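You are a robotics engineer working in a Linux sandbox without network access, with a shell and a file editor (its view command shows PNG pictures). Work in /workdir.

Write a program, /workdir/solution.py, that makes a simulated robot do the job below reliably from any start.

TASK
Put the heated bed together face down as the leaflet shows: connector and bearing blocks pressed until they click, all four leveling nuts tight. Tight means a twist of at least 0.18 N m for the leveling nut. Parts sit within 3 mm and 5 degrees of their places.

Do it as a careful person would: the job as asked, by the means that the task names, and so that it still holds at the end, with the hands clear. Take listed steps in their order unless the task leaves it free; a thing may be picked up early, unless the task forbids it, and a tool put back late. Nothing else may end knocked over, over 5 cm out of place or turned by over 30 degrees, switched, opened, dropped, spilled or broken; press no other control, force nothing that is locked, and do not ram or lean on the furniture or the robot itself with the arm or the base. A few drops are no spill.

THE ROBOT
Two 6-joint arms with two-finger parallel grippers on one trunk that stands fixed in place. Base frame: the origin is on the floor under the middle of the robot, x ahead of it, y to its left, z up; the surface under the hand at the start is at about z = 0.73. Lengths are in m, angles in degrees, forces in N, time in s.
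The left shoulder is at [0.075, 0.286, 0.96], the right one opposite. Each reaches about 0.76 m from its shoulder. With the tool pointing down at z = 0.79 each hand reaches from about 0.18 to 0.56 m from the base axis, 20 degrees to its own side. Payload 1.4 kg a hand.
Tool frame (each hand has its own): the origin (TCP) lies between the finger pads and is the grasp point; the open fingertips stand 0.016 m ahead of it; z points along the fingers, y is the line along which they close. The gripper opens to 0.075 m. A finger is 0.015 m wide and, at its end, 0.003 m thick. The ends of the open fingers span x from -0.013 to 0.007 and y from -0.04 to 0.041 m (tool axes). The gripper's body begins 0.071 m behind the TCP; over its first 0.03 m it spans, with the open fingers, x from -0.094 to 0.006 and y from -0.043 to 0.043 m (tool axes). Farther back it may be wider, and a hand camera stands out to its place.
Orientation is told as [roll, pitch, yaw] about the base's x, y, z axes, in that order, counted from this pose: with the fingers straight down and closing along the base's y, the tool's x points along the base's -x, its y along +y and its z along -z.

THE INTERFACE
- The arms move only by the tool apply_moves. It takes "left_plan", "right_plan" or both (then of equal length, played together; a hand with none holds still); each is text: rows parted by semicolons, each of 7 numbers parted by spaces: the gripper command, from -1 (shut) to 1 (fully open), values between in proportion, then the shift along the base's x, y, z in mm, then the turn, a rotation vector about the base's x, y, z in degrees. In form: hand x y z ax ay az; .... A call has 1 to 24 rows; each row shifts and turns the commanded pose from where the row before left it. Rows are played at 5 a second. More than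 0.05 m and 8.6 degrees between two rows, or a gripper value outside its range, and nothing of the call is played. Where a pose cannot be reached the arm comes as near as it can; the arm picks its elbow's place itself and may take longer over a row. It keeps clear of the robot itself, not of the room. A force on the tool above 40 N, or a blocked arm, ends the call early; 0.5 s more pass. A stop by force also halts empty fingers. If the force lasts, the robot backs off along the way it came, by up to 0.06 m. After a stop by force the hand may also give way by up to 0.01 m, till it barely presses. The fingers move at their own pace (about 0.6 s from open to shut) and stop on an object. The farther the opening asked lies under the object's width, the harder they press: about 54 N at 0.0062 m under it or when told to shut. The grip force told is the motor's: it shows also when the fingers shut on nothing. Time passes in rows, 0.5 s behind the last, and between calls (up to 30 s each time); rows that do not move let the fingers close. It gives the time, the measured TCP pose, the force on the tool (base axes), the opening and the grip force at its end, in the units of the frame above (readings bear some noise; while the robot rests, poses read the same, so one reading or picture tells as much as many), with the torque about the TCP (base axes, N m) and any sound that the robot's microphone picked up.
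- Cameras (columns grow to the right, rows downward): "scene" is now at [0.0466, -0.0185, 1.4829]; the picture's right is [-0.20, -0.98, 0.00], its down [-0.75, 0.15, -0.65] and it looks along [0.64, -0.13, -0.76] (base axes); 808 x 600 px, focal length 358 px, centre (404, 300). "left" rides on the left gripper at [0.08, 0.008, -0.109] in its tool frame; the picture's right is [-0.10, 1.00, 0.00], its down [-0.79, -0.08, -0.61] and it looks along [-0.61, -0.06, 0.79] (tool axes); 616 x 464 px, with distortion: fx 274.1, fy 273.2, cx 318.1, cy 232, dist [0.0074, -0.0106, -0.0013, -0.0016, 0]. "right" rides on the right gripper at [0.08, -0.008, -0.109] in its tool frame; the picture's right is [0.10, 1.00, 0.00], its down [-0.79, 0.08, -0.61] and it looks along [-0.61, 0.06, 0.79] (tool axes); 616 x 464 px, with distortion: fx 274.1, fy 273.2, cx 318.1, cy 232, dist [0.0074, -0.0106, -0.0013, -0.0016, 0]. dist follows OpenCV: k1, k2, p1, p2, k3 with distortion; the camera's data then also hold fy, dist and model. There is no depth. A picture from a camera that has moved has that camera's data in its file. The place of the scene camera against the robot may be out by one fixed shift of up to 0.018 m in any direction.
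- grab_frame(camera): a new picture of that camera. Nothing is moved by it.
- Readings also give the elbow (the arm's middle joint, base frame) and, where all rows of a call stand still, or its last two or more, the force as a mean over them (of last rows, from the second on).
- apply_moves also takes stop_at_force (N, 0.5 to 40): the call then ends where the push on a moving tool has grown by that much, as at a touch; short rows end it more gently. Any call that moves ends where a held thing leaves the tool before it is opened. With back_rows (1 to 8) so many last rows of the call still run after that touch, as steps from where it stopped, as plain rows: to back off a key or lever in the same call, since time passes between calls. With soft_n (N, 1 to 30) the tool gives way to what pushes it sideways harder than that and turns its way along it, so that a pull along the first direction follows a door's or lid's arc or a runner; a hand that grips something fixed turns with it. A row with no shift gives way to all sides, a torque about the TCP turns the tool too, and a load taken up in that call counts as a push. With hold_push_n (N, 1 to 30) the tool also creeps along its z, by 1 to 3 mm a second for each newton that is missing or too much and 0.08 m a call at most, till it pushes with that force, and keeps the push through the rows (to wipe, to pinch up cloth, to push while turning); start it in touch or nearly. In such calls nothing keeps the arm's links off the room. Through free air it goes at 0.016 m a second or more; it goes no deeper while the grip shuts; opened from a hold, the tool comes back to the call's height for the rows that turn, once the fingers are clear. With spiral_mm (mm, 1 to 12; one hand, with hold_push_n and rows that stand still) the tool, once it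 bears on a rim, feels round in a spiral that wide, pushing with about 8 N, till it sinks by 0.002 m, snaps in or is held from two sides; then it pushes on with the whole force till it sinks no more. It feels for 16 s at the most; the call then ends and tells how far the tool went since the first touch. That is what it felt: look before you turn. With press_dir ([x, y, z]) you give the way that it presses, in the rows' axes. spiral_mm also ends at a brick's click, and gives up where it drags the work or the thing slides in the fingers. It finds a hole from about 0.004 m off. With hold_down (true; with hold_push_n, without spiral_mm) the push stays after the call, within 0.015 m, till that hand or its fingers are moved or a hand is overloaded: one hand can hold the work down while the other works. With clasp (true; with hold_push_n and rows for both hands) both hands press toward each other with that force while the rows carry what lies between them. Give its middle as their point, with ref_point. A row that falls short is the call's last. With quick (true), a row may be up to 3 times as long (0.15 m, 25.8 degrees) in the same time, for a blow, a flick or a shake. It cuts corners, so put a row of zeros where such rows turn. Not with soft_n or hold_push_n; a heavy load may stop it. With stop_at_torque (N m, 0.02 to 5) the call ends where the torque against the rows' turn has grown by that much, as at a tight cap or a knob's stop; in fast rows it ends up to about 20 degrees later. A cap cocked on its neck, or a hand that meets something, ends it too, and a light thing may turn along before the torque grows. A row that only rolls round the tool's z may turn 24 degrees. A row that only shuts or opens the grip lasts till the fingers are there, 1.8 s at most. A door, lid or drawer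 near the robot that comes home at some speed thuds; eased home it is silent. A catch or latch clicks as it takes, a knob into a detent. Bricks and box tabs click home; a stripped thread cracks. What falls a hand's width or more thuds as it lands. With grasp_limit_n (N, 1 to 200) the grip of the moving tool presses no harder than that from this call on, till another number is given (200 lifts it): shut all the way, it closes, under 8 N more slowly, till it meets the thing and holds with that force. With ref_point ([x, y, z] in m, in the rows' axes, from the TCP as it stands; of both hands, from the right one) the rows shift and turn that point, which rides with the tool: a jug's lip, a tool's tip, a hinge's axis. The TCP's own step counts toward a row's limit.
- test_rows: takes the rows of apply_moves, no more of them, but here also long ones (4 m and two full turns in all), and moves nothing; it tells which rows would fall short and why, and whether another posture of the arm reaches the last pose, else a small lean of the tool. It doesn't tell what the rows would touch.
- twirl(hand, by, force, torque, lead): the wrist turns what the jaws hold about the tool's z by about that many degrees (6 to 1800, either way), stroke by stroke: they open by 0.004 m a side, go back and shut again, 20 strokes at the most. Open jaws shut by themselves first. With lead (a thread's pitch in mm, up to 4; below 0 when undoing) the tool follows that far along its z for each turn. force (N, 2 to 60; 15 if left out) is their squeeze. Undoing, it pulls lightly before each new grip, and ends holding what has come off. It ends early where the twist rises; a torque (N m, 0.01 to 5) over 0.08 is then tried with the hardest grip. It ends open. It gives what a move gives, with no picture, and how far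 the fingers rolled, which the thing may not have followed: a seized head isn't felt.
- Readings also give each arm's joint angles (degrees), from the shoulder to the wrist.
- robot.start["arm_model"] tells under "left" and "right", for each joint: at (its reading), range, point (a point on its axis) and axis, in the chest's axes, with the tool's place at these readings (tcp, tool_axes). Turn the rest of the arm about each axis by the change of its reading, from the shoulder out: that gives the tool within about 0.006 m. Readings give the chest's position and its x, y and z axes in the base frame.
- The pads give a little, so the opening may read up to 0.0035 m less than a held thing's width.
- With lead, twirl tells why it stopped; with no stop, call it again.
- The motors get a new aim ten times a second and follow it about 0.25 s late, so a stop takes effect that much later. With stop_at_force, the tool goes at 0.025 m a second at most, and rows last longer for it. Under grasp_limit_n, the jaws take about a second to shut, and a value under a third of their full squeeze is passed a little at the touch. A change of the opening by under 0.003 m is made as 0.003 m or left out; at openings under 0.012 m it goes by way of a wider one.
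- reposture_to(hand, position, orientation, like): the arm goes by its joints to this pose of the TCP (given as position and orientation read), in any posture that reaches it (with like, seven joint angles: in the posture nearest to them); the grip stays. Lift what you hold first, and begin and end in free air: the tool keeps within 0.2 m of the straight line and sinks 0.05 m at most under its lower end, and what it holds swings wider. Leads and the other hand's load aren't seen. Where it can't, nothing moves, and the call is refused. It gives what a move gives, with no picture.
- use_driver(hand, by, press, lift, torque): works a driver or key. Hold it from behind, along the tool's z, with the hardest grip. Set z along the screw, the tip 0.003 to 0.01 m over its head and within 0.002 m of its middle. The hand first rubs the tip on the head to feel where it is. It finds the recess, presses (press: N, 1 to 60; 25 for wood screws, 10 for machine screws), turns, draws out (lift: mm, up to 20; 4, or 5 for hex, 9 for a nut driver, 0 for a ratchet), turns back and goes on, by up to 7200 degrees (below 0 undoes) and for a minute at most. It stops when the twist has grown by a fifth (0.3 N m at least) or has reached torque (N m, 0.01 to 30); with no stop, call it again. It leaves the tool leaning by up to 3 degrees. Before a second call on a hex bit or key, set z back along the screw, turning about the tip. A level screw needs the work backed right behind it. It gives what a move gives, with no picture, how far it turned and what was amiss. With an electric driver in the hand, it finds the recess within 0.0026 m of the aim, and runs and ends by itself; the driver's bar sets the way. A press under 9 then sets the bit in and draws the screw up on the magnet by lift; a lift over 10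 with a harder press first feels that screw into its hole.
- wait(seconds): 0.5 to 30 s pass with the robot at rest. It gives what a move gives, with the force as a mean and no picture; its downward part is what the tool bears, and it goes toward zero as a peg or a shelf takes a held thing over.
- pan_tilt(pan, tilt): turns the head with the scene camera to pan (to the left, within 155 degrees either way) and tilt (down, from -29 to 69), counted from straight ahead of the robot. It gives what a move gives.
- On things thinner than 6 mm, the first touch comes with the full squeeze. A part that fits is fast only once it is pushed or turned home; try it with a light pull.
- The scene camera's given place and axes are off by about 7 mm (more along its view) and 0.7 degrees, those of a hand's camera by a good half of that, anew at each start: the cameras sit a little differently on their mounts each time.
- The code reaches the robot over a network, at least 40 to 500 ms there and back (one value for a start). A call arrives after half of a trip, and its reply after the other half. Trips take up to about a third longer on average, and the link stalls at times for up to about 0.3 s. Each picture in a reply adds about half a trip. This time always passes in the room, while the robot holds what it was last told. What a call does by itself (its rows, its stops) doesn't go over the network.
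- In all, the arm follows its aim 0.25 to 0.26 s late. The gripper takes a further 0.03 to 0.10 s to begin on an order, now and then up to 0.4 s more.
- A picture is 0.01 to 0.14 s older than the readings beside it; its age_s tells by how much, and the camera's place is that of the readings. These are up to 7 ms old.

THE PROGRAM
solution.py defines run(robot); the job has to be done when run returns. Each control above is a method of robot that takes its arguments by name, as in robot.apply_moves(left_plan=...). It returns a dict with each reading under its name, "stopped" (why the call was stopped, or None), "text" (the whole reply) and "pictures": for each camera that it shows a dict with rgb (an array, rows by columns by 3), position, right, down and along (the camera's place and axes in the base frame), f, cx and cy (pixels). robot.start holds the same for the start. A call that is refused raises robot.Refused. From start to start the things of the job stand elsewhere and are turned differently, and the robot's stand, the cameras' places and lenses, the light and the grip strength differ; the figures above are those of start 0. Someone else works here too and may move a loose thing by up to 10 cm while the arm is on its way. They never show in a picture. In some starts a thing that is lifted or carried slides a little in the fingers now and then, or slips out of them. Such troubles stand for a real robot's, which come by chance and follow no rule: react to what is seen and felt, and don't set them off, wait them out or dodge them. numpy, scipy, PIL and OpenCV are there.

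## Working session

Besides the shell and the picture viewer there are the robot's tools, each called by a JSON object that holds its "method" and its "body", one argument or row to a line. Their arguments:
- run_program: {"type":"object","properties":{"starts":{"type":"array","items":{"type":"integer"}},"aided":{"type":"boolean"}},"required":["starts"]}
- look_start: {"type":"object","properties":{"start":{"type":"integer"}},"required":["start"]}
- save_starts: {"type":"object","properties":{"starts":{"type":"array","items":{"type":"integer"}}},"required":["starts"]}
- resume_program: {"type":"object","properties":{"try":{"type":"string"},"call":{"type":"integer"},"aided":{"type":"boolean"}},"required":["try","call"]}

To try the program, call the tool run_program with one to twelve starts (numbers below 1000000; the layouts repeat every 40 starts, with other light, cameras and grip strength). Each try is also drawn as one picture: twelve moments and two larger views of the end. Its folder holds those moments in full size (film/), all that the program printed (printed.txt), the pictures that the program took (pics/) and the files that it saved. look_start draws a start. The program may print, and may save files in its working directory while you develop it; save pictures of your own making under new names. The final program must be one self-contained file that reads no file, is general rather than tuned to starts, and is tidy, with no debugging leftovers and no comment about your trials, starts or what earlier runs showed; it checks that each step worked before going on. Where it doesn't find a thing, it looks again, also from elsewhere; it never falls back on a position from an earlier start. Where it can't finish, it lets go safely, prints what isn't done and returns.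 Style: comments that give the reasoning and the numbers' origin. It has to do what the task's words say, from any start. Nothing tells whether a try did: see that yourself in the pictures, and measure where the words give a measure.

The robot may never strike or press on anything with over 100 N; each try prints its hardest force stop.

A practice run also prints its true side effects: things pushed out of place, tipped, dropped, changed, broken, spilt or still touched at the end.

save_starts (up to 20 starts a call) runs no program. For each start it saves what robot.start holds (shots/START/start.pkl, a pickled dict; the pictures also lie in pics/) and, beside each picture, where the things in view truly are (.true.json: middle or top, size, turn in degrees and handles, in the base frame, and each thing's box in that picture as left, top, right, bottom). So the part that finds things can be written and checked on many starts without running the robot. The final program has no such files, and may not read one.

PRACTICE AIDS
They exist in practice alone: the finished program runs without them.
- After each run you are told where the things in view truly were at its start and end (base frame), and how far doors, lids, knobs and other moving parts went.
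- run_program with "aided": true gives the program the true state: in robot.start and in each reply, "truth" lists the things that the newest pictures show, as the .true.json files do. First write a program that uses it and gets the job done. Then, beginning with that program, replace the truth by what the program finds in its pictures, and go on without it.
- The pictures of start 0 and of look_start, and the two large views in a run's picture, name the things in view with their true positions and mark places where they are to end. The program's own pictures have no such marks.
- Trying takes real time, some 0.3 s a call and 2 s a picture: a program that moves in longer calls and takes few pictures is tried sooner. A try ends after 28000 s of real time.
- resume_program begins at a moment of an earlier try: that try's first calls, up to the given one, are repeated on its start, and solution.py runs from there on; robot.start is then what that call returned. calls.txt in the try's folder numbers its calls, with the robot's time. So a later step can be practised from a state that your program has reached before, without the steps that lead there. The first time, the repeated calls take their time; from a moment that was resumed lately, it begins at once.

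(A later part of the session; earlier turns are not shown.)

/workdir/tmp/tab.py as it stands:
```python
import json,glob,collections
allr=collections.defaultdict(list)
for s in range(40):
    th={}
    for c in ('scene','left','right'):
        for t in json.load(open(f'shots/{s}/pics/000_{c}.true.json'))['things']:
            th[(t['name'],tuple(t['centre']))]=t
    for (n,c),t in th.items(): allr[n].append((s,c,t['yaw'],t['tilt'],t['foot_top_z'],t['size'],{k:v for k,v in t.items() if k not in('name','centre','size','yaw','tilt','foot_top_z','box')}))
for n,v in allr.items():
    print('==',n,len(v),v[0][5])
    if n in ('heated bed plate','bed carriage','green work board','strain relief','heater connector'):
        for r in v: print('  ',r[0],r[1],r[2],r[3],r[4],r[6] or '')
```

```bash
cd /workdir; sed -i "s/t\['yaw'\],t\['tilt'\],t\['foot_top_z'\],t\['size'\]/t.get('yaw'),t.get('tilt'),t.get('foot_top_z'),t.get('size')/" tmp/tab.py; python3 tmp/tab.py
```

```text
== heated bed plate 40 [0.15, 0.15, 0.037]
   0 (0.598, -0.11, 0.76) -6.0 0 [0.742, 0.779] 
   1 (0.505, -0.138, 0.76) 95.0 0 [0.742, 0.779] 
   2 (0.512, -0.072, 0.76) 109.0 0 [0.742, 0.779] 
   3 (0.549, 0.061, 0.76) -108.0 0 [0.742, 0.779] 
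   4 (0.455, 0.05, 0.76) -90.0 0 [0.742, 0.779] 
   5 (0.492, -0.124, 0.76) -92.0 0 [0.742, 0.779] 
   6 (0.586, 0.058, 0.76) 81.0 0 [0.742, 0.779] 
   7 (0.53, -0.004, 0.76) 2.0 0 [0.742, 0.779] 
   8 (0.455, 0.05, 0.76) -90.0 0 [0.742, 0.779] 
   9 (0.659, -0.107, 0.76) -100.0 0 [0.742, 0.779] 
   10 (0.5, -0.039, 0.76) 176.0 0 [0.742, 0.779] 
   11 (0.578, -0.022, 0.76) -160.0 0 [0.742, 0.779] 
   12 (0.534, 0.01, 0.76) -23.0 0 [0.742, 0.779] 
   13 (0.505, -0.1, 0.76) -90.0 0 [0.742, 0.779] 
   14 (0.571, 0.018, 0.76) 180.0 0 [0.742, 0.779] 
   15 (0.609, -0.031, 0.76) -80.0 0 [0.742, 0.779] 
   16 (0.505, -0.05, 0.76) -90.0 0 [0.742, 0.779] 
   17 (0.51, 0.025, 0.76) 169.0 0 [0.742, 0.779] 
   18 (0.512, -0.049, 0.76) -2.0 0 [0.742, 0.779] 
   19 (0.512, 0.019, 0.76) 100.0 0 [0.742, 0.779] 
   20 (0.564, 0.001, 0.76) 88.0 0 [0.742, 0.779] 
   21 (0.491, 0.018, 0.76) 87.0 0 [0.742, 0.779] 
   22 (0.549, 0.053, 0.76) 155.0 0 [0.742, 0.779] 
   23 (0.586, -0.03, 0.76) 27.0 0 [0.742, 0.779] 
   24 (0.397, -0.06, 0.76) -124.0 0 [0.742, 0.779] 
   25 (0.555, 0.1, 0.76) -90.0 0 [0.742, 0.779] 
   26 (0.545, 0.02, 0.76) 101.0 0 [0.742, 0.779] 
   27 (0.525, -0.035, 0.76) 177.0 0 [0.742, 0.779] 
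   28 (0.455, 0.0, 0.76) -90.0 0 [0.742, 0.779] 
   29 (0.502, 0.07, 0.76) -86.0 0 [0.742, 0.779] 
   30 (0.455, 0.0, 0.76) -90.0 0 [0.742, 0.779] 
   31 (0.534, 0.07, 0.76) -78.0 0 [0.742, 0.779] 
   32 (0.555, 0.05, 0.76) -90.0 0 [0.742, 0.779] 
   33 (0.538, 0.0, 0.76) -21.0 0 [0.742, 0.779] 
   34 (0.494, -0.024, 0.76) 95.0 0 [0.742, 0.779] 
   35 (0.505, 0.05, 0.76) -90.0 0 [0.742, 0.779] 
   36 (0.505, -0.098, 0.76) -90.0 0 [0.742, 0.779] 
   37 (0.504, -0.047, 0.76) -90.0 0 [0.742, 0.779] 
   38 (0.505, 0.0, 0.76) -90.0 0 [0.742, 0.779] 
   39 (0.457, -0.009, 0.76) -89.0 0 [0.742, 0.779] 
== strain relief 40 [0.041, 0.046, 0.013]
   0 (0.475, 0.03, 0.748) -134.0 0 [0.742, 0.755] 
   1 (0.326, 0.007, 0.748) 136.0 0 [0.742, 0.755] 
   2 (0.367, 0.06, 0.741) 46.0 21 [0.724, 0.758] 
   3 (0.384, 0.116, 0.747) 142.0 22 [0.729, 0.764] 
   4 (0.275, 0.199, 0.744) 103.0 17 [0.73, 0.758] 
   5 (0.371, 0.093, 0.748) 92.0 0 [0.742, 0.755] 
   6 (0.458, 0.23, 0.748) -141.0 0 [0.742, 0.755] 
   7 (0.382, 0.195, 0.748) 136.0 0 [0.742, 0.755] 
   8 (0.362, 0.24, 0.748) -4.0 0 [0.742, 0.755] 
   9 (0.532, 0.043, 0.748) 14.0 0 [0.742, 0.755] 
   10 (0.317, 0.119, 0.748) 25.0 0 [0.742, 0.755] 
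   11 (0.478, 0.154, 0.748) 13.0 0 [0.742, 0.755] 
   12 (0.391, 0.16, 0.748) -55.0 0 [0.742, 0.755] 
   13 (0.393, 0.148, 0.748) -152.0 0 [0.742, 0.755] 
   14 (0.413, 0.097, 0.748) -91.0 0 [0.742, 0.755] 
   15 (0.535, 0.201, 0.748) -107.0 0 [0.742, 0.755] 
   16 (0.443, 0.076, 0.748) -14.0 0 [0.742, 0.755] 
   17 (0.41, 0.178, 0.748) -143.0 0 [0.742, 0.755] 
   18 (0.363, 0.138, 0.748) 93.0 0 [0.742, 0.755] 
   19 (0.411, 0.19, 0.748) -137.0 0 [0.742, 0.755] 
   20 (0.431, 0.233, 0.748) -45.0 0 [0.742, 0.755] 
   21 (0.363, 0.302, 0.748) 5.0 0 [0.742, 0.755] 
   22 (0.336, 0.191, 0.748) 10.0 0 [0.742, 0.755] 
   23 (0.468, 0.12, 0.748) 42.0 0 [0.742, 0.755] 
   24 (0.57, 0.044, 0.748) 34.0 0 [0.742, 0.755] 
   25 (0.496, 0.31, 0.748) -171.0 0 [0.742, 0.755] 
   26 (0.474, 0.21, 0.748) 19.0 0 [0.742, 0.755] 
   27 (0.348, 0.115, 0.748) -179.0 0 [0.742, 0.755] 
   28 (0.394, 0.14, 0.748) 113.0 0 [0.742, 0.755] 
   29 (0.456, 0.236, 0.748) 87.0 0 [0.742, 0.755] 
   30 (0.281, 0.241, 0.744) 46.0 33 [0.721, 0.766] 
   31 (0.365, 0.141, 0.748) 46.0 0 [0.742, 0.755] 
   32 (0.473, 0.301, 0.748) 24.0 0 [0.742, 0.755] 
   33 (0.4, 0.187, 0.748) 164.0 0 [0.742, 0.755] 
   34 (0.376, 0.126, 0.748) -45.0 0 [0.742, 0.755] 
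   35 (0.338, 0.092, 0.748) 32.0 0 [0.742, 0.755] 
   36 (0.327, -0.021, 0.745) -23.0 18 [0.73, 0.759] 
   37 (0.33, 0.058, 0.745) 73.0 24 [0.727, 0.762] 
   38 (0.396, 0.245, 0.748) -149.0 0 [0.742, 0.755] 
   39 (0.355, 0.16, 0.748) -6.0 0 [0.742, 0.755] 
== tall bed spacer 120 [0.016, 0.016, 0.018]
== short bed spacer 40 [0.016, 0.016, 0.013]
== bed carriage 40 [0.132, 0.132, 0.01]
   0 (0.602, 0.115, 0.756) -90.0 0 [0.751, 0.761] 
   1 (0.507, 0.103, 0.756) -90.0 0 [0.751, 0.761] 
   2 (0.602, 0.165, 0.756) -90.0 0 [0.751, 0.761] 
   3 (0.602, 0.265, 0.756) -90.0 0 [0.751, 0.761] 
   4 (0.502, 0.265, 0.756) -90.0 0 [0.751, 0.761] 
   5 (0.502, 0.115, 0.756) -90.0 0 [0.751, 0.761] 
   6 (0.602, 0.265, 0.756) -90.0 0 [0.751, 0.761] 
   7 (0.552, 0.215, 0.756) -90.0 0 [0.751, 0.761] 
   8 (0.502, 0.265, 0.756) -90.0 0 [0.751, 0.761] 
   9 (0.656, 0.108, 0.756) -91.0 0 [0.751, 0.761] 
   10 (0.502, 0.215, 0.756) -90.0 0 [0.751, 0.761] 
   11 (0.603, 0.216, 0.756) -90.0 0 [0.751, 0.761] 
   12 (0.602, 0.215, 0.756) -90.0 0 [0.751, 0.761] 
   13 (0.552, 0.115, 0.756) -90.0 0 [0.751, 0.761] 
   14 (0.552, 0.265, 0.756) -90.0 0 [0.751, 0.761] 
   15 (0.652, 0.215, 0.756) -90.0 0 [0.751, 0.761] 
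   16 (0.552, 0.165, 0.756) -90.0 0 [0.751, 0.761] 
   17 (0.552, 0.215, 0.756) -90.0 0 [0.751, 0.761] 
   18 (0.507, 0.156, 0.756) -90.0 0 [0.751, 0.761] 
   19 (0.552, 0.215, 0.756) -90.0 0 [0.751, 0.761] 
   20 (0.552, 0.265, 0.756) -90.0 0 [0.751, 0.761] 
   21 (0.552, 0.265, 0.756) -90.0 0 [0.751, 0.761] 
   22 (0.552, 0.265, 0.756) -90.0 0 [0.751, 0.761] 
   23 (0.602, 0.165, 0.756) -90.0 0 [0.751, 0.761] 
   24 (0.684, -0.026, 0.756) -135.0 0 [0.751, 0.761] 
   25 (0.602, 0.315, 0.756) -90.0 0 [0.751, 0.761] 
   26 (0.603, 0.258, 0.756) -89.0 0 [0.751, 0.761] 
   27 (0.552, 0.165, 0.756) -90.0 0 [0.751, 0.761] 
   28 (0.502, 0.215, 0.756) -90.0 0 [0.751, 0.761] 
   29 (0.602, 0.265, 0.756) -90.0 0 [0.751, 0.761] 
   30 (0.502, 0.215, 0.756) -90.0 0 [0.751, 0.761] 
   31 (0.552, 0.315, 0.756) -90.0 0 [0.751, 0.761] 
   32 (0.602, 0.265, 0.756) -90.0 0 [0.751, 0.761] 
   33 (0.552, 0.215, 0.756) -90.0 0 [0.751, 0.761] 
   34 (0.546, 0.214, 0.756) -89.0 0 [0.751, 0.761] 
   35 (0.552, 0.265, 0.756) -90.0 0 [0.751, 0.761] 
   36 (0.552, 0.117, 0.756) -90.0 0 [0.751, 0.761] 
   37 (0.552, 0.168, 0.756) -90.0 0 [0.751, 0.761] 
   38 (0.552, 0.215, 0.756) -90.0 0 [0.751, 0.761] 
   39 (0.5, 0.207, 0.756) -89.0 0 [0.751, 0.761] 
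== heater connector 40 [0.018, 0.012, 0.02]
   0 (0.418, -0.049, 0.748) 10.0 90 [0.742, 0.754] 
   1 (0.313, -0.07, 0.748) 22.0 90 [0.742, 0.754] 
   2 (0.471, 0.122, 0.748) -104.0 90 [0.742, 0.754] 
   3 (0.415, 0.302, 0.748) -34.0 90 [0.742, 0.754] 
   4 (0.31, 0.122, 0.748) 42.0 90 [0.742, 0.754] 
   5 (0.295, 0.137, 0.748) -35.0 90 [0.742, 0.754] 
   6 (0.537, 0.171, 0.748) -8.0 90 [0.742, 0.754] 
   7 (0.528, 0.111, 0.748) -83.0 90 [0.742, 0.754] 
   8 (0.403, 0.301, 0.748) 112.0 90 [0.742, 0.754] 
   9 (0.485, -0.031, 0.748) 148.0 90 [0.742, 0.754] 
   10 (0.517, 0.121, 0.748) -148.0 90 [0.742, 0.754] 
   11 (0.42, 0.149, 0.748) -159.0 90 [0.742, 0.754] 
   12 (0.469, 0.134, 0.748) 137.0 90 [0.742, 0.754] 
   13 (0.418, 0.071, 0.748) 28.0 90 [0.742, 0.754] 
   14 (0.373, 0.181, 0.748) -5.0 90 [0.742, 0.754] 
   15 (0.567, 0.08, 0.748) 141.0 90 [0.742, 0.754] 
   16 (0.299, 0.031, 0.736) 130.0 90 [0.73, 0.742] 
   17 (0.365, 0.049, 0.748) 50.0 90 [0.742, 0.754] 
   18 (0.391, 0.059, 0.748) -109.0 90 [0.742, 0.754] 
   19 (0.325, -0.226, 0.736) -121.0 90 [0.73, 0.742] 
   20 (0.405, 0.31, 0.748) -49.0 90 [0.742, 0.754] 
   21 (0.499, 0.167, 0.748) -76.0 90 [0.742, 0.754] 
   22 (0.386, 0.23, 0.748) -127.0 90 [0.742, 0.754] 
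   23 (0.436, 0.18, 0.748) -5.0 90 [0.742, 0.754] 
   24 (0.573, -0.04, 0.748) -20.0 90 [0.742, 0.754] 
   25 (0.438, 0.365, 0.748) -129.0 90 [0.742, 0.754] 
   26 (0.445, 0.263, 0.748) -179.0 90 [0.742, 0.754] 
   27 (0.355, 0.053, 0.748) 79.0 90 [0.742, 0.754] 
   28 (0.368, 0.22, 0.748) 38.0 90 [0.742, 0.754] 
   29 (0.469, 0.183, 0.748) 26.0 90 [0.742, 0.754] 
   30 (0.338, 0.203, 0.748) 80.0 90 [0.742, 0.754] 
   31 (0.318, 0.209, 0.739) 139.0 90 [0.73, 0.748] 
   32 (0.485, 0.175, 0.748) -37.0 90 [0.742, 0.754] 
   33 (0.36, 0.101, 0.748) -168.0 90 [0.742, 0.754] 
   34 (0.439, 0.248, 0.748) -129.0 90 [0.742, 0.754] 
   35 (0.385, 0.244, 0.748) -166.0 90 [0.742, 0.754] 
   36 (0.488, 0.017, 0.748) 160.0 90 [0.742, 0.754] 
   37 (0.341, -0.013, 0.748) 48.0 90 [0.742, 0.754] 
   38 (0.459, 0.11, 0.748) -118.0 90 [0.742, 0.754] 
   39 (0.383, 0.242, 0.748) -154.0 90 [0.742, 0.754] 
== linear bearing block 78 [0.026, 0.032, 0.025]
== leveling nut 159 [0.038, 0.038, 0.013]
== green work board 39 [0.7, 0.3, 0.021]
   0 (0.54, -0.1, 0.74) -90.0 0 [0.73, 0.751] 
   1 (0.444, -0.111, 0.74) -90.0 0 [0.73, 0.751] 
   2 (0.54, -0.05, 0.74) -90.0 0 [0.73, 0.751] 
   3 (0.54, 0.05, 0.74) -90.0 0 [0.73, 0.751] 
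   4 (0.44, 0.05, 0.74) -90.0 0 [0.73, 0.751] 
   5 (0.44, -0.1, 0.74) -90.0 0 [0.73, 0.751] 
   6 (0.54, 0.05, 0.74) -90.0 0 [0.73, 0.751] 
   7 (0.49, 0.0, 0.74) -90.0 0 [0.73, 0.751] 
   8 (0.44, 0.05, 0.74) -90.0 0 [0.73, 0.751] 
   9 (0.589, -0.106, 0.74) -91.0 0 [0.73, 0.751] 
   10 (0.44, 0.0, 0.74) -90.0 0 [0.73, 0.751] 
   11 (0.542, 0.001, 0.74) -90.0 0 [0.73, 0.751] 
   12 (0.54, 0.0, 0.74) -90.0 0 [0.73, 0.751] 
   13 (0.49, -0.1, 0.74) -90.0 0 [0.73, 0.751] 
   14 (0.49, 0.05, 0.74) -90.0 0 [0.73, 0.751] 
   16 (0.49, -0.05, 0.74) -90.0 0 [0.73, 0.751] 
   17 (0.49, 0.0, 0.74) -90.0 0 [0.73, 0.751] 
   18 (0.443, -0.058, 0.74) -90.0 0 [0.73, 0.751] 
   19 (0.49, 0.0, 0.74) -90.0 0 [0.73, 0.751] 
   20 (0.49, 0.05, 0.74) -90.0 0 [0.73, 0.751] 
   21 (0.49, 0.05, 0.74) -90.0 0 [0.73, 0.751] 
   22 (0.49, 0.05, 0.74) -90.0 0 [0.73, 0.751] 
   23 (0.54, -0.05, 0.74) -90.0 0 [0.73, 0.751] 
   24 (0.488, -0.134, 0.74) -135.0 0 [0.73, 0.751] 
   25 (0.54, 0.1, 0.74) -90.0 0 [0.73, 0.751] 
   26 (0.544, 0.043, 0.74) -89.0 0 [0.73, 0.751] 
   27 (0.49, -0.05, 0.74) -90.0 0 [0.73, 0.751] 
   28 (0.44, 0.0, 0.74) -90.0 0 [0.73, 0.751] 
   29 (0.54, 0.05, 0.74) -90.0 0 [0.73, 0.751] 
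   30 (0.44, 0.0, 0.74) -90.0 0 [0.73, 0.751] 
   31 (0.49, 0.1, 0.74) -90.0 0 [0.73, 0.751] 
   32 (0.54, 0.05, 0.74) -90.0 0 [0.73, 0.751] 
   33 (0.49, 0.0, 0.74) -90.0 0 [0.73, 0.751] 
   34 (0.489, -0.003, 0.74) -89.0 0 [0.73, 0.751] 
   35 (0.49, 0.05, 0.74) -90.0 0 [0.73, 0.751] 
   36 (0.49, -0.098, 0.74) -90.0 0 [0.73, 0.751] 
   37 (0.489, -0.047, 0.74) -90.0 0 [0.73, 0.751] 
   38 (0.49, 0.0, 0.74) -90.0 0 [0.73, 0.751] 
   39 (0.442, -0.009, 0.74) -89.0 0 [0.73, 0.751] 
== orange cloth 13 None
== hex key 2 [0.095, 0.036, 0.005]
== red parts tray 2 [0.08, 0.056, 0.026]
== heated bed leaflet 1 [0.42, 0.193, 0.265]
```

View /workdir/runs/003_start3/pics/000_scene.png

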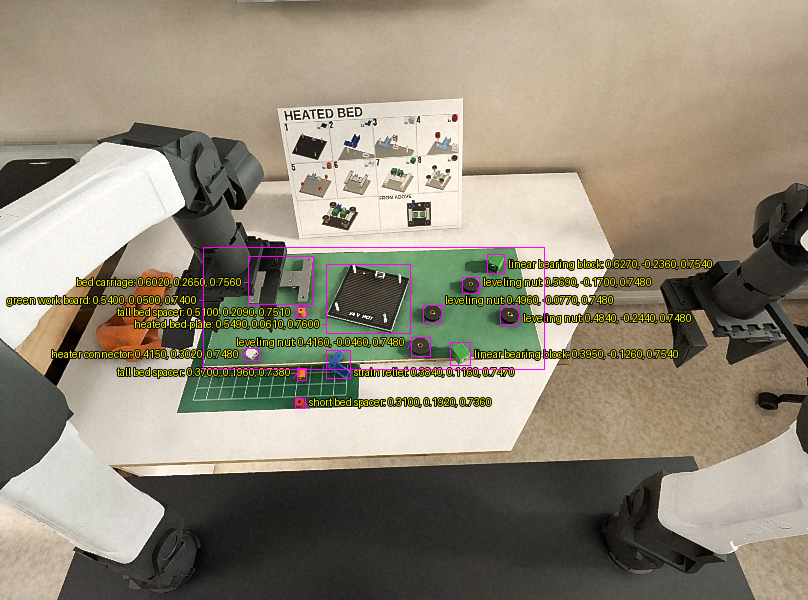

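```bash
cd /workdir; cat > tmp/tab2.py <<'E'
import json,glob,collections,pickle
for s in range(40):
    th={}
    for c in ('scene','left','right'):
        for t in json.load(open(f'shots/{s}/pics/000_{c}.true.json'))['things']:
            th[(t['name'],tuple(t['centre']))]=t
    d=pickle.load(open(f'shots/{s}/start.pkl','rb'))
    o=[]
    for nm,ab in (('short bed spacer','S'),('tall bed spacer','T'),('linear bearing block','B'),('leveling nut','N')):
        for (n,c),t in th.items():
            if n==nm: o.append(f"{ab}{c[0]*100:.0f},{c[1]*100:.0f},{(c[2]-.73)*1000:.0f}"+(f"/t{t['tilt']}" if t['tilt'] else ''))
    print(s,' '.join(o))
for s in range(40):
    d=pickle.load(open(f'shots/{s}/start.pkl','rb'))
    p=d['pictures']
    print(s,d['chest position'],d['arm_model']['left']['point'][0],d['arm_model']['right']['point'][0],p['scene']['position'],p['scene']['f'],p['scene']['rgb'].shape[:2],p['left']['f'],p['left']['rgb'].shape[:2],p['right']['f'])
E
python3 tmp/tab2.py
```

```text
0 S48,26,6 T48,21,21 T37,3,9 T38,16,8/t90 B36,-20,12 B62,-41,24 N43,-19,18 N38,-29,15/t40 N38,-12,11/t25 N68,-31,18
1 S43,23,18 T29,27,9 T34,8,21 T38,-6,21 B36,-20,24 B38,-30,24 N30,-23,18 N50,-42,18 N48,-27,18 N43,-41,18
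2 S34,23,6 T34,16,9 T44,17,21 T50,6,21 B44,-20,24 B60,-25,24 N65,-6,18 N41,-36,18 N35,-23,6 N49,-32,18
3 S31,19,6 T54,42,8/t90 T51,21,21 T37,20,8/t90 B40,-13,24 B63,-24,24 N50,-8,18 N48,-24,18 N42,-5,18 N57,-17,18
4 S44,37,18 T35,42,8/t90 T52,16,21 T38,23,21 B25,1,12 B45,-27,24 N48,-9,18 N51,-21,18 N33,0,18 N41,-19,18
5 S31,21,18 T26,2,9 T40,4,21 T28,-2,9 B27,-27,18/t24 B55,-31,24 N49,-28,18 N55,-40,18 N27,-17,10/t19 N34,-40,18
6 S30,34,6 T40,40,21 T47,9,21 T38,20,8/t90 B56,-10,24 B49,-24,24 N45,-4,18 N43,-23,18 N38,-10,11/t25 N46,-16,18
7 S48,34,18 T52,36,9 T46,11,21 T36,6,21 B39,-2,24 B39,-31,24 N31,-4,6 N53,-29,18 N31,-14,6 N35,-22,18
8 S40,44,6 T26,10,9 T29,15,21 T33,19,21 B55,-6,24 B35,-21,24 N50,-12,18 N49,-26,18 N29,-12,18 N58,-26,18
9 S38,-0,6 T50,24,21 T43,6,8/t90 T56,12,21 B50,-12,24 B64,-34,24 N49,-25,18 N47,-40,18 N55,-29,18
10 S56,37,6 T38,30,21 T40,7,21 T40,20,21 B34,1,24 B31,-26,24 N44,-17,18 N38,-24,18 N36,-18,18 N44,-31,18
11 S33,14,6 T37,39,9 T42,23,21 T42,10,21 B43,-1,24 B36,-27,13/t90 N44,-14,18 N46,-32,18 N35,-6,6 N67,-29,18
12 S32,22,6 T58,34,21 T40,3,21 T44,24,21 B67,-7,24 B49,-31,24 N52,-14,18 N40,-24,18 N40,-3,18 N60,-31,18
13 S45,25,18 T29,0,9 T40,4,21 T44,1,21 B33,-16,20/t27 N39,-14,18 N49,-38,18 N61,-22,18 N34,-36,18
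14 S41,41,6 T30,29,9 T34,14,21 T45,17,21 B32,-1,12 B53,-17,24 N40,4,18 N33,-19,16/t43 N59,-10,18 N57,-25,18
15 S54,36,6 T41,6,9 T46,6,21 T43,16,9 B42,-9,12 B48,-20,24 N71,-17,18 N68,-31,18 N42,-2,10/t19 N45,-29,18
16 S26,30,6 T30,-0,9 T46,13,21 T34,21,21 B56,-22,24 B50,-36,24 N33,-23,15/t40 N59,-32,18 N35,-9,18 N42,-36,18
17 S24,26,6 T29,31,9 T36,13,21 T34,26,21 B31,-12,13/t90 B48,-26,24 N38,-0,18 N37,-31,18 N43,-16,18 N57,-31,18
18 S24,12,6 T25,24,9 T40,-1,21 T35,6,21 B25,-7,12 B49,-34,24 N32,-4,18 N40,-30,18 N28,-16,11/t24 N33,-34,18
19 S45,36,6 T33,32,9 T33,14,8/t90 T41,26,21 B30,-7,12 B63,-23,24 N36,-2,18 N42,-23,18 N57,-16,18 N43,-32,18
20 S29,40,6 T30,21,9 T39,8,21 T35,32,21 B38,-3,24 B62,-27,24 N51,-12,18 N55,-21,18 N37,3,18 N42,-15,18
21 S40,37,18 T30,38,9 T46,20,21 T41,22,21 B52,-11,24 B38,-21,24 N60,-6,18 N51,-25,18 N45,-10,18 N62,-24,18
22 S49,44,6 T47,40,21 T32,12,8/t90 T32,25,8/t90 B40,6,24 B54,-25,24 N47,-9,18 N46,-24,18 N37,0,18 N45,-18,18
23 S54,32,6 T42,29,21 T41,9,21 T44,1,21 B38,-13,19/t28 B43,-33,24 N61,-17,18 N58,-28,18 N34,-8,6 N59,-37,18
24 S52,23,6 T73,7,21 T51,6,21 T62,-10,21 B51,-16,24 B41,-41,24 N47,-32,18 N36,-35,18 N34,-20,18 N27,-33,18
25 S31,37,6 T40,38,21 T40,26,21 T43,17,21 B35,-9,12 B51,-19,24 N42,11,18 N64,-17,18 N68,5,18 N38,-16,16/t46
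26 S59,35,18 T42,44,9 T38,16,9 T38,10,9 B42,-3,24 B66,-23,24 N38,-13,11/t24 N57,-25,18 N52,-13,18 N46,-19,18
27 S28,10,6 T33,29,9 T44,14,21 T48,7,21 B31,-5,16/t90 B37,-31,24 N63,-16,18 N60,-33,18 N41,-20,18 N54,-36,18
28 S21,26,6 T30,28,21 T45,10,21 T35,25,21 B54,-14,24 B35,-32,24 N30,-0,18 N50,-22,18 N37,-17,18 N53,-32,18
29 S63,37,18 T34,26,9 T38,30,9 T50,26,21 B64,2,24 B40,-18,24 N62,-10,18 N61,-27,18 N35,5,6 N50,-25,18
30 S44,32,18 T26,9,9 T34,7,21 T50,11,21 B34,-1,24 B54,-24,24 N52,-17,18 N34,-31,18 N57,-8,18 N32,-23,18
31 S48,41,18 T33,44,9 T45,27,21 T43,22,21 B57,-6,24 B49,-18,24 N34,6,18 N60,-20,18 N30,-5,6 N33,-14,15/t41
32 S35,22,6 T40,33,21 T37,16,8/t90 T45,12,21 B44,7,24 B47,-24,24 N40,-6,18 N50,-18,18 N42,1,18 N64,-25,18
33 S47,32,18 T36,28,21 T52,12,21 T37,5,21 B37,-17,24 B62,-32,24 N50,-19,18 N41,-25,18 N31,-6,6 N43,-32,18
34 S34,33,18 T48,38,9 T35,6,21 T44,21,21 B36,0,24 B37,-22,24 N62,-5,18 N38,-29,18 N53,-17,18 N65,-26,16/t46
35 S42,36,18 T37,39,21 T33,17,9 T34,21,21 B55,-7,24 B51,-26,24 N62,-0,18 N36,-17,18 N31,-1,6 N46,-16,18
36 S34,29,6 T29,16,9 T44,2,21 T43,8,21 B36,-17,24 N37,-10,18 N42,-29,18 N41,-23,18 N34,-30,18
37 S40,26,18 T49,32,8/t90 T34,12,21 T38,-2,21 B35,-20,24 B46,-35,24 N37,-14,18 N62,-36,18 N59,-16,18 N36,-28,18
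38 S34,34,18 T31,8,9 T33,20,9 T40,11,21 B32,-7,12 B52,-19,24 N34,-16,16/t46 N61,-27,18 N36,-1,18 N33,-28,15/t40
39 S24,18,6 T40,33,21 T33,4,21 T41,11,21 B33,-8,24 B38,-30,24 N40,-13,18 N31,-32,18 N29,-14,16/t44 N54,-31,18
0 [-0.0001, -0.0001, 0.96] [0.06, 0.3, -0.0409] [0.06, -0.3, -0.0409] [ 0.0466 -0.0185  1.4829] 358.3 (600, 808) 274.1 (464, 616) 274.1
1 [0.0, -0.0001, 0.9599] [0.06, 0.3, -0.0409] [0.06, -0.3, -0.0409] [ 0.0414 -0.008   1.475 ] 417.9 (600, 808) 274.1 (464, 616) 274.1
2 [-0.0, 0.0001, 0.9599] [0.06, 0.3, -0.0409] [0.06, -0.3, -0.0409] [ 0.0355 -0.0022  1.4686] 327.1 (600, 808) 274.1 (464, 616) 274.1
3 [-0.0001, 0.0001, 0.96] [0.06, 0.3, -0.0409] [0.06, -0.3, -0.0409] [ 0.0394 -0.0018  1.4724] 388.6 (600, 808) 274.1 (464, 616) 274.1
4 [0.0001, -0.0002, 0.9601] [0.06, 0.3, -0.0409] [0.06, -0.3, -0.0409] [0.0288 0.0163 1.4641] 404.4 (600, 808) 274.1 (464, 616) 274.1
5 [-0.0, 0.0001, 0.9599] [0.06, 0.3, -0.0409] [0.06, -0.3, -0.0409] [ 0.0295 -0.0069  1.4635] 349.8 (600, 808) 274.1 (464, 616) 274.1
6 [0.0001, 0.0, 0.96] [0.06, 0.3, -0.0409] [0.06, -0.3, -0.0409] [0.0431 0.0031 1.4764] 301.2 (600, 808) 274.1 (464, 616) 274.1
7 [-0.0, 0.0, 0.9602] [0.06, 0.3, -0.0409] [0.06, -0.3, -0.0409] [0.0332 0.0064 1.4666] 363.5 (600, 808) 274.1 (464, 616) 274.1
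8 [0.0001, 0.0001, 0.9602] [0.06, 0.3, -0.0409] [0.06, -0.3, -0.0409] [0.0317 0.0106 1.4657] 345.7 (600, 808) 274.1 (464, 616) 274.1
9 [-0.0, 0.0001, 0.9599] [0.06, 0.3, -0.0409] [0.06, -0.3, -0.0409] [ 0.0325 -0.0057  1.466 ] 407.6 (600, 808) 274.1 (464, 616) 274.1
10 [0.0001, -0.0, 0.9598] [0.06, 0.3, -0.0409] [0.06, -0.3, -0.0409] [ 0.0358 -0.      1.4687] 302.8 (600, 808) 274.1 (464, 616) 274.1
11 [0.0002, -0.0, 0.96] [0.06, 0.3, -0.0409] [0.06, -0.3, -0.0409] [0.0357 0.0087 1.4691] 406.7 (600, 808) 274.1 (464, 616) 274.1
12 [0.0, 0.0, 0.9602] [0.06, 0.3, -0.0409] [0.06, -0.3, -0.0409] [ 0.0344 -0.0021  1.4676] 319.4 (600, 808) 274.1 (464, 616) 274.1
13 [0.0001, 0.0, 0.9602] [0.06, 0.3, -0.0409] [0.06, -0.3, -0.0409] [ 0.0316 -0.0179  1.4668] 391.2 (600, 808) 274.1 (464, 616) 274.1
14 [-0.0001, -0.0, 0.96] [0.06, 0.3, -0.0409] [0.06, -0.3, -0.0409] [0.0197 0.0235 1.4587] 337.2 (600, 808) 274.1 (464, 616) 274.1
15 [0.0001, -0.0, 0.96] [0.06, 0.3, -0.0409] [0.06, -0.3, -0.0409] [0.0395 0.0075 1.4729] 342.7 (600, 808) 274.1 (464, 616) 274.1
16 [0.0002, -0.0, 0.9599] [0.06, 0.3, -0.0409] [0.06, -0.3, -0.0409] [ 0.0306 -0.0147  1.4654] 336.6 (600, 808) 274.1 (464, 616) 274.1
17 [-0.0001, 0.0, 0.96] [0.06, 0.3, -0.0409] [0.06, -0.3, -0.0409] [ 0.0292 -0.0032  1.4631] 398.7 (600, 808) 274.1 (464, 616) 274.1
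18 [-0.0, -0.0, 0.96] [0.06, 0.3, -0.0409] [0.06, -0.3, -0.0409] [ 0.0287 -0.0108  1.4632] 386.0 (600, 808) 274.1 (464, 616) 274.1
19 [0.0, -0.0002, 0.9599] [0.06, 0.3, -0.0409] [0.06, -0.3, -0.0409] [ 3.4600e-02 -1.2000e-03  1.4677e+00] 393.1 (600, 808) 274.1 (464, 616) 274.1
20 [-0.0001, 0.0001, 0.9599] [0.06, 0.3, -0.0409] [0.06, -0.3, -0.0409] [0.0444 0.0243 1.4819] 365.5 (600, 808) 274.1 (464, 616) 274.1
21 [0.0001, -0.0001, 0.9601] [0.06, 0.3, -0.0409] [0.06, -0.3, -0.0409] [0.0343 0.009  1.4679] 374.3 (600, 808) 274.1 (464, 616) 274.1
22 [-0.0002, -0.0002, 0.9599] [0.06, 0.3, -0.0409] [0.06, -0.3, -0.0409] [0.0353 0.0044 1.4684] 368.8 (600, 808) 274.1 (464, 616) 274.1
23 [-0.0002, 0.0, 0.9599] [0.06, 0.3, -0.0409] [0.06, -0.3, -0.0409] [0.0484 0.0136 1.4842] 305.3 (600, 808) 274.1 (464, 616) 274.1
24 [-0.0002, -0.0001, 0.96] [0.06, 0.3, -0.0409] [0.06, -0.3, -0.0409] [ 0.027  -0.025   1.4646] 378.3 (600, 808) 274.1 (464, 616) 274.1
25 [0.0, -0.0001, 0.96] [0.06, 0.3, -0.0409] [0.06, -0.3, -0.0409] [0.0329 0.0184 1.4681] 328.4 (600, 808) 274.1 (464, 616) 274.1
26 [-0.0001, -0.0, 0.9599] [0.06, 0.3, -0.0409] [0.06, -0.3, -0.0409] [0.0355 0.0098 1.4692] 391.8 (600, 808) 274.1 (464, 616) 274.1
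27 [0.0001, -0.0, 0.96] [0.06, 0.3, -0.0409] [0.06, -0.3, -0.0409] [ 0.0243 -0.0207  1.4616] 356.7 (600, 808) 274.1 (464, 616) 274.1
28 [0.0001, -0.0001, 0.9602] [0.06, 0.3, -0.0409] [0.06, -0.3, -0.0409] [ 0.0265 -0.0055  1.4611] 390.0 (600, 808) 274.1 (464, 616) 274.1
29 [-0.0001, 0.0002, 0.96] [0.06, 0.3, -0.0409] [0.06, -0.3, -0.0409] [3.5500e-02 6.0000e-04 1.4686e+00] 416.7 (600, 808) 274.1 (464, 616) 274.1
30 [0.0001, -0.0, 0.9599] [0.06, 0.3, -0.0409] [0.06, -0.3, -0.0409] [2.9800e-02 1.0000e-03 1.4635e+00] 400.4 (600, 808) 274.1 (464, 616) 274.1
31 [-0.0001, -0.0, 0.9601] [0.06, 0.3, -0.0409] [0.06, -0.3, -0.0409] [0.031  0.0151 1.4657] 327.6 (600, 808) 274.1 (464, 616) 274.1
32 [0.0001, -0.0, 0.9599] [0.06, 0.3, -0.0409] [0.06, -0.3, -0.0409] [0.0364 0.003  1.4694] 302.3 (600, 808) 274.1 (464, 616) 274.1
33 [0.0001, 0.0001, 0.9599] [0.06, 0.3, -0.0409] [0.06, -0.3, -0.0409] [ 0.0336 -0.0042  1.467 ] 341.3 (600, 808) 274.1 (464, 616) 274.1
34 [0.0001, 0.0001, 0.96] [0.06, 0.3, -0.0409] [0.06, -0.3, -0.0409] [4.090e-02 1.200e-03 1.474e+00] 356.1 (600, 808) 274.1 (464, 616) 274.1
35 [0.0002, -0.0001, 0.9602] [0.06, 0.3, -0.0409] [0.06, -0.3, -0.0409] [0.0329 0.0063 1.4663] 310.5 (600, 808) 274.1 (464, 616) 274.1
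36 [0.0, 0.0001, 0.9602] [0.06, 0.3, -0.0409] [0.06, -0.3, -0.0409] [ 0.0422 -0.0046  1.4755] 397.2 (600, 808) 274.1 (464, 616) 274.1
37 [0.0, -0.0, 0.9599] [0.06, 0.3, -0.0409] [0.06, -0.3, -0.0409] [ 0.0339 -0.0017  1.4671] 374.2 (600, 808) 274.1 (464, 616) 274.1
38 [0.0, -0.0002, 0.9601] [0.06, 0.3, -0.0409] [0.06, -0.3, -0.0409] [0.0331 0.0036 1.4664] 418.9 (600, 808) 274.1 (464, 616) 274.1
39 [0.0, -0.0, 0.9598] [0.06, 0.3, -0.0409] [0.06, -0.3, -0.0409] [0.0289 0.0018 1.4628] 350.4 (600, 808) 274.1 (464, 616) 274.1
```

```bash
cd /workdir; cat > solution.py <<'E'
import numpy as np, time, os, sys, pickle
from scipy.spatial.transform import Rotation as Rot
R0=np.diag([-1.,1,-1])
def ori(r,p,y): return Rot.from_euler('xyz',[r,p,y],degrees=True).as_matrix()@R0
class Bot:
    def __init__(s,robot):
        s.r=robot; s.last=robot.start; s.cmd={}; s.g={'left':1,'right':1}; s.log=[]
        for h in ('left','right'): s.cmd[h]=s.pose(h)
    def pose(s,h): return np.array(s.last[h+'_position']),ori(*s.last[h+'_orientation'])
    def go(s,h,p,R,**kw):
        p0,Ra=s.cmd[h]; d=np.array(p)-p0; w=Rot.from_matrix(R@Ra.T).as_rotvec(degrees=True)
        n=int(max(2,np.ceil(np.linalg.norm(d)/.03),np.ceil(np.linalg.norm(w)/7)))
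        row=' '.join(f'{v:.3f}' for v in [s.g[h],*(d*1000/n),*(w/n)])
        while n>0:
            k=min(n,24); n-=k
            t=time.time()
            s.last=s.r.apply_moves(**{h+'_plan':';'.join([row]*k)},**kw)
        s.cmd[h]=(np.array(p),R)
        q,Q=s.pose(h)
        print(h,'go',np.round(p,3),'err',np.round((q-p)*1000,1),np.round(Rot.from_matrix(Q@R.T).as_rotvec(degrees=True),1),'F',s.last[h+'_force'],s.last['stopped'],list(s.last['pictures']),round(time.time()-t,1),s.last[h+'_joint angles'])
    def shot(s,c,tag=''):
        t=time.time()
        r=s.r.grab_frame(camera=c)
        print('shot',c,tag,round(time.time()-t,1),[k for k in r])
        s.log.append((tag,c,r,{k:v for k,v in s.last.items() if k!='pictures'}))
        return r
def run(robot):
    print(os.getcwd(),os.listdir('.'),os.cpu_count(),sys.version)
    b=Bot(robot)
    T={t['name']:t for t in robot.start['truth']} if isinstance(robot.start['truth'],list) else robot.start['truth']
    print(robot.start['truth'])
    b.go('right',[.25,-.4,.95],ori(0,0,0)); print(b.last['text'])
    b.go('left',[.25,.4,.95],ori(0,0,0))
    r=b.shot('scene'); print(r['text'])
    c=np.array([.455,.05,.742])
    for dz,dx,pit in ((.15,-.1,0),(.10,-.05,0),(.06,0,0),(.06,-.06,0),(.08,0.0,20)):
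        b.go('left',c+[dx,0,dz],ori(0,pit,0)); b.shot('left','plate')
    b.go('left',[.45,.05,.92],ori(0,0,0))
    for y,z in ((.16,.96),(.05,.96),(-.05,.96)):
        b.go('left',[.58,y,z],ori(0,-35,0)); b.shot('left','leaf')
    b.go('left',[.45,.2,.92],ori(0,0,0))
    for p in ([.47,.265,.81],[.50,.265,.79],[.362,.24,.79],[.403,.301,.78],[.33,.19,.79]):
        b.go('left',p,ori(0,0,0)); b.shot('left','part')
    b.go('left',[.25,.4,.95],ori(0,0,0))
    for p in ([.35,-.21,.79],[.29,-.12,.79],[.49,-.26,.79]):
        b.go('right',p,ori(0,0,0)); b.shot('right','part')
    pickle.dump(b.log,open('log.pkl','wb'))
E
```

```text
(no output)
```

{"method": "run_program", "body": {
  "starts": [8],
  "aided": true
}}

```text
start 8: the program ran to its end; ended at 36 s after 38 calls; force stops 0; side effects: none; picture: runs/004_start8/film.png
truly, at the start (base frame, m): heated bed plate middle [0.455, 0.05, 0.76], turned -90.0 degrees; strain relief middle [0.362, 0.24, 0.748], turned -4.0 degrees; tall bed spacer middle [0.256, 0.102, 0.739], turned -66.0 degrees; tall bed spacer middle [0.292, 0.153, 0.751], turned 81.0 degrees; short bed spacer middle [0.402, 0.436, 0.736], turned 50.0 degrees; tall bed spacer middle [0.33, 0.187, 0.751], turned -173.0 degrees; bed carriage middle [0.502, 0.265, 0.756], turned -90.0 degrees; heater connector middle [0.403, 0.301, 0.748], turned 112.0 degrees; linear bearing block middle [0.554, -0.057, 0.754], turned 113.0 degrees; linear bearing block middle [0.348, -0.206, 0.754], turned -113.0 degrees; leveling nut middle [0.504, -0.116, 0.748], turned 14.0 degrees; leveling nut middle [0.493, -0.264, 0.748], turned -154.0 degrees; leveling nut middle [0.291, -0.122, 0.748], turned -163.0 degrees; leveling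 nut middle [0.583, -0.259, 0.748], turned 112.0 degrees; green work board middle [0.44, 0.05, 0.74], turned -90.0 degrees; orange cloth middle [0.428, 0.566, 0.748], its own corners [[0.534, 0.589, 0.731], [0.427, 0.596, 0.731], [0.362, 0.496, 0.744], [0.47, 0.621, 0.732]], 25% lying open
truly, at the end (base frame, m): heated bed plate middle [0.454, 0.05, 0.76], turned -90.0 degrees; strain relief middle [0.338, 0.227, 0.748], turned 25.0 degrees; tall bed spacer middle [0.256, 0.102, 0.739], turned -66.0 degrees; tall bed spacer middle [0.292, 0.153, 0.751], turned 81.0 degrees; short bed spacer middle [0.402, 0.436, 0.736], turned 50.0 degrees; tall bed spacer middle [0.33, 0.187, 0.751], turned -173.0 degrees; bed carriage middle [0.502, 0.265, 0.756], turned -90.0 degrees; heater connector middle [0.403, 0.301, 0.748], turned 112.0 degrees; linear bearing block middle [0.554, -0.057, 0.754], turned 113.0 degrees; linear bearing block middle [0.348, -0.206, 0.754], turned -113.0 degrees; leveling nut middle [0.504, -0.116, 0.748], turned 14.0 degrees; leveling nut middle [0.493, -0.264, 0.748], turned -154.0 degrees; leveling nut middle [0.291, -0.122, 0.748], turned -163.0 degrees; leveling nut middle [0.583, -0.259, 0.748], turned 112.0 degrees; green work board middle [0.44, 0.05, 0.74], turned -90.0 degrees; orange cloth middle [0.428, 0.566, 0.748], its own corners [[0.534, 0.589, 0.731], [0.427, 0.596, 0.731], [0.362, 0.496, 0.744], [0.47, 0.621, 0.732]], 25% lying open
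.2, 28.5, 0.0, 84.3, 29.8, 102.0, 15.9]
shot left leaf 0.8 ['stopped', 'text', 'taken', 'truth', 'pictures']
left go [0.58 0.05 0.96] err [-22.1  -2.9  -2.3] [-1.3 -9.1 -1.5] F [-3.4, 1.5, -1.0] None [] 0.9 [30.9, 37.8, 0.0, 67.0, 34.6, 109.1, 22.7]
shot left leaf 0.6 ['stopped', 'text', 'taken', 'truth', 'pictures']
left go [ 0.58 -0.05  0.96] err [-15.6  -0.7   8.9] [ -3.1 -10.8  -1.1] F [-2.2, 0.8, 0.8] None [] 1.0 [39.3, 63.7, 0.0, 17.7, 58.3, 114.4, 30.2]
shot left leaf 0.5 ['stopped', 'text', 'taken', 'truth', 'pictures']
left go [0.45 0.2  0.92] err [-14.9   8.7 -15. ] [ 0.7 -8.8  1.4] F [3.6, -0.3, -0.3] None [] 1.8 [13.3, 28.2, 0.0, 85.5, 57.9, 92.8, 14.5]
left go [0.47  0.265 0.81 ] err [-26.5   7.7   0.7] [ 0.6 -7.6  1. ] F [0.5, 0.2, 0.7] None [] 1.3 [4.0, 35.8, 0.0, 96.3, 40.4, 91.1, 5.0]
shot left part 0.5 ['stopped', 'text', 'taken', 'truth', 'pictures']
left go [0.5   0.265 0.79 ] err [-28.3   7.9  -4.8] [ 0.3 -8.   0.4] F [-1.7, -1.4, 0.6] None [] 0.8 [3.7, 43.6, 0.0, 89.1, 39.4, 90.9, 4.1]
shot left part 0.5 ['stopped', 'text', 'taken', 'truth', 'pictures']
left go [0.362 0.24  0.79 ] err [-29.7  11.8 -15.5] [ 0.1 -5.2 -0.6] F [1.6, -0.4, -0.9] None [] 1.2 [9.2, 23.6, 0.0, 127.0, 24.2, 90.9, 8.5]
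shot left part 0.6 ['stopped', 'text', 'taken', 'truth', 'pictures']
left go [0.403 0.301 0.78 ] err [-24.7   9.4  -5.6] [ 0.6 -9.   1.5] F [-2.1, -0.2, 0.3] None [] 0.9 [-1.6, 27.7, 0.0, 120.0, 23.3, 90.4, -0.1]
shot left part 0.7 ['stopped', 'text', 'taken', 'truth', 'pictures']
left go [0.33 0.19 0.79] err [-27.3  10.9 -11.5] [-0.7 -6.2 -1.7] F [1.9, -1.2, -0.9] None [] 1.9 [20.1, 19.5, 0.0, 132.0, 22.4, 91.4, 18.3]
shot left part 0.6 ['stopped', 'text', 'taken', 'truth', 'pictures']
left go [0.25 0.4  0.95] err [-21.5   9.2 -15.3] [ 0.7 -7.8  1.9] F [0.2, -0.4, -1.2] None [] 1.9 [-29.7, -13.2, 0.0, 125.7, 60.3, 86.9, -27.5]
right go [ 0.35 -0.21  0.79] err [-6.7 -4.7  2.3] [-0.   1.1  1.4] F [-2.0, -0.2, -0.3] None [] 1.7 [14.6, 28.9, 0.0, 114.1, 38.1, 89.8, 13.3]
shot right part 0.9 ['stopped', 'text', 'taken', 'truth', 'pictures']
right go [ 0.29 -0.12  0.79] err [-2.4 -2.3 -3.4] [-0.4  1.2  1.8] F [0.7, 1.7, -0.7] None [] 1.0 [33.2, 27.7, 0.0, 117.9, 35.7, 89.7, 31.4]
shot right part 0.5 ['stopped', 'text', 'taken', 'truth', 'pictures']
right go [ 0.49 -0.26  0.79] err [6.1 3.2 3.9] [ 0.2 -2.3 -0.9] F [-2.2, -1.1, 0.6] None [] 1.8 [5.1, 53.8, 0.0, 68.4, 55.5, 90.1, 6.0]
shot right part 0.7 ['stopped', 'text', 'taken', 'truth', 'pictures']
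```

```bash
cd /workdir/runs/004_start8; ls . pics film; cut -c1-260 printed.txt | head -50; head -20 calls.txt | cut -c1-200
```

```text
.:
calls.txt
film
film.png
log.pkl
pics
printed.txt
solution.py

film:
00_0s.png
01_3s.png
02_3s.png
03_9s.png
04_14s.png
05_14s.png
06_20s.png
07_20s.png
08_26s.png
09_32s.png
10_32s.png
11_36s.png

pics:
000_left.json
000_left.png
000_right.json
000_right.png
000_scene.json
000_scene.png
003_scene.json
003_scene.png
005_left.json
005_left.png
007_left.json
007_left.png
010_left.json
010_left.png
012_left.json
012_left.png
014_left.json
014_left.png
018_left.json
018_left.png
020_left.json
020_left.png
022_left.json
022_left.png
026_left.json
026_left.png
028_left.json
028_left.png
030_left.json
030_left.png
033_left.json
033_left.png
035_left.json
035_left.png
039_right.json
039_right.png
041_right.json
041_right.png
043_right.json
043_right.png
/workdir/runs/004_start8 ['.link', 'solution.py', 'printed.txt', 'pics'] 2 3.13.15 (main, Aug  5 2026, 12:25:43) [GCC 15.3.0]
[{'name': 'heated bed plate', 'centre': [0.455, 0.05, 0.76], 'size': [0.15, 0.15, 0.037], 'yaw': -90.0, 'tilt': 0, 'foot_top_z': [0.742, 0.779]}, {'name': 'strain relief', 'centre': [0.362, 0.24, 0.748], 'size': [0.041, 0.046, 0.013], 'yaw': -4.0, 'tilt': 0, '
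right go [ 0.25 -0.4   0.95] err [ 1.9 -5.1  1.2] [-0.   0.7  1.1] F [1.2, -0.4, 0.4] None [] 0.7 [-23.7, -2.0, 0.0, 113.3, 69.4, 90.3, -24.7]
time: 1.0
left_position: [0.3728, 0.2422, 0.9556]
left_orientation: [0.6, -0.4, -0.3]
left_force: [-0.4, -0.2, 0.1]
left_wrist_torque: [-0.05, -0.02, 0.01]
left_opening: 0.0752
left_grip_force: 0.1
left_joint angles: [9.5, 19.5, 0.0, 87.1, 73.1, 90.6, 9.2]
left_elbow: [0.1669, 0.282, 1.2091]
right_position: [0.2519, -0.4051, 0.9512]
right_orientation: [0.0, 0.7, 1.1]
right_force: [1.2, -0.4, 0.4]
right_wrist_torque: [-0.04, 0.02, 0.01]
right_opening: 0.0752
right_grip_force: 0.0
right_joint angles: [-23.7, -2.0, 0.0, 113.3, 69.4, 90.3, -24.7]
right_elbow: [0.0701, -0.3039, 1.224]
right joints allow a turn about the tool's z of: [150.0, -100.0]
chest position: [0.0001, 0.0001, 0.9602]
chest axes: [[1.0, 0.0, 0.0], [0.0, 1.0, 0.0], [0.0, 0.0, 1.0]]
head pan, tilt: [7.8, 60.9]
left go [0.25 0.4  0.95] err [1.  0.8 1.9] [0.4 0.6 1.9] F [2.3, 1.1, 0.6] None [] 1.4 [-23.2, -2.7, 0.0, 113.7, 69.4, 90.6, -21.2]
shot scene  0.6 ['stopped', 'text', 'taken', 'truth', 'pictures']
taken
left go [0.355 0.05  0.892] err [1.7 1.6 0.5] [-1.  -1.3 -1.2] F [-1.9, 1.6, 0.0] None [] 2.3 [36.2, 33.9, 0.0, 80.3, 64.2, 89.9, 35.0]
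shot left plate 0.6 ['stopped', 'text', 'taken', 'truth', 'pictures']
left go [0.405 0.05  0.842] err [-6.8  1.5  2.4] [0.3 0.5 0.6] F [-2.9, 1.5, -1.4] None [] 0.9 [33.0, 46.8, 0.0, 69.9, 63.9, 89.9, 33.5]
shot left plate 0.6 ['stopped', 'text', 'taken', 'truth', 'pictures']
left go [0.455 0.05  0.802] err [ 2.4 -2.5  4.4] [-0.7 -1.2  0.6] F [-3.6, 1.6, -0.5] None [] 0.8 [29.7, 61.8, 0.0, 50.3, 66.4, 90.0, 30.3]
shot left plate 0.9 ['stopped', 'text', 'taken', 'truth', 'pictures']
left go [0.395 0.05  0.802] err [-3.6  4.6 -4.9] [ 1.4  2.1 -1. ] F [2.3, -0.6, 0.5] None [] 1.1 [33.3, 50.8, 0.0, 74.2, 57.6, 90.0, 32.2]
shot left plate 0.8 ['stopped', 'text', 'taken', 'truth', 'pictures']
left go [0.455 0.05  0.822] err [-6.8 -8.7 -5.8] [ -1.5 -14.1   1.1] F [-2.4, 0.3, -0.3] None [] 0.7 [29.5, 70.6, 0.0, 32.3, 81.4, 85.7, 30.0]
shot left plate 0.6 ['stopped', 'text', 'taken', 'truth', 'pictures']
left go [0.45 0.05 0.92] err [-26.8   2.5 -12.9] [-0.4 -5.6 -0.5] F [2.7, -1.4, 1.5] None [] 1.0 [32.3, 44.0, 0.0, 59.7, 71.3, 92.6, 31.6]
left go [0.58 0.16 0.96] err [-33.7  -5.3 -23.3] [-0.4 -4.   0.6] F [3.5, -0.8, 0.5] None [] 1.3 [19.2, 28.5, 0.0, 84.3, 29.8, 102.0, 15.9]
shot left leaf 0.8 ['stopped', 'text', 'taken', 'truth', 'pictures']
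left go [0.58 0.05 0.96] err [-22.1  -2.9  -2.3] [-1.3 -9.1 -1.5] F [-3.4, 1.5, -1.0] None [] 0.9 [30.9, 37.8, 0.0, 67.0, 34.6, 109.1, 22.7]
shot left leaf 0.6 ['stopped', 'text', 'taken', 'truth', 'pictures']
left go [ 0.58 -0.05  0.96] err [-15.6  -0.7   8.9] [ -3.1 -10.8  -1.1] F [-2.2, 0.8, 0.8] None [] 1.0 [39.3, 63.7, 0.0, 17.7, 58.3, 114.4, 30.2]
shot left leaf 0.5 ['stopped', 'text', 'taken', 'truth', 'pictures']
left go [0.45 0.2  0.92] err [-14.9   8.7 -15. ] [ 0.7 -8.8  1.4] F [3.6, -0.3, -0.3] None [] 1.8 [13.3, 28.2, 0.0, 85.5, 57.9, 92.8, 14.5]
left go [0.47  0.265 0.81 ] err [-26.5   7.7   0.7] [ 0.6 -7.6  1. ] F [0.5, 0.2, 0.7] None [] 1.3 [4.0, 35.8, 0.0, 96.3, 40.4, 91.1, 5.0]
shot left part 0.5 ['stopped', 'text', 'taken', 'truth', 'pictures']
left go [0.5   0.265 0.79 ] err [-28.3   7.9  -4.8] [ 0.3 -8.   0.4] F [-1.7, -1.4, 0.6] None [] 0.8 [3.7, 43.6, 0.0, 89.1, 39.4, 90.9, 4.1]
shot left part 0.5 ['stopped', 'text', 'taken', 'truth', 'pictures']
left go [0.362 0.24  0.79 ] err [-29.7  11.8 -15.5] [ 0.1 -5.2 -0.6] F [1.6, -0.4, -0.9] None [] 1.2 [9.2, 23.6, 0.0, 127.0, 24.2, 90.9, 8.5]
1 1.0 s apply_moves
2 3.0 s apply_moves
3 3.0 s grab_frame
4 6.4 s apply_moves
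5 6.5 s grab_frame
6 7.7 s apply_moves
7 7.8 s grab_frame
8 9.0 s apply_moves
9 9.0 s grab_frame
10 10.0 s apply_moves
11 10.1 s grab_frame
12 11.1 s apply_moves
13 11.2 s grab_frame
14 12.6 s apply_moves
15 14.4 s apply_moves
16 14.4 s grab_frame
17 15.8 s apply_moves
18 15.9 s grab_frame
19 17.3 s apply_moves
20 17.4 s grab_frame
```

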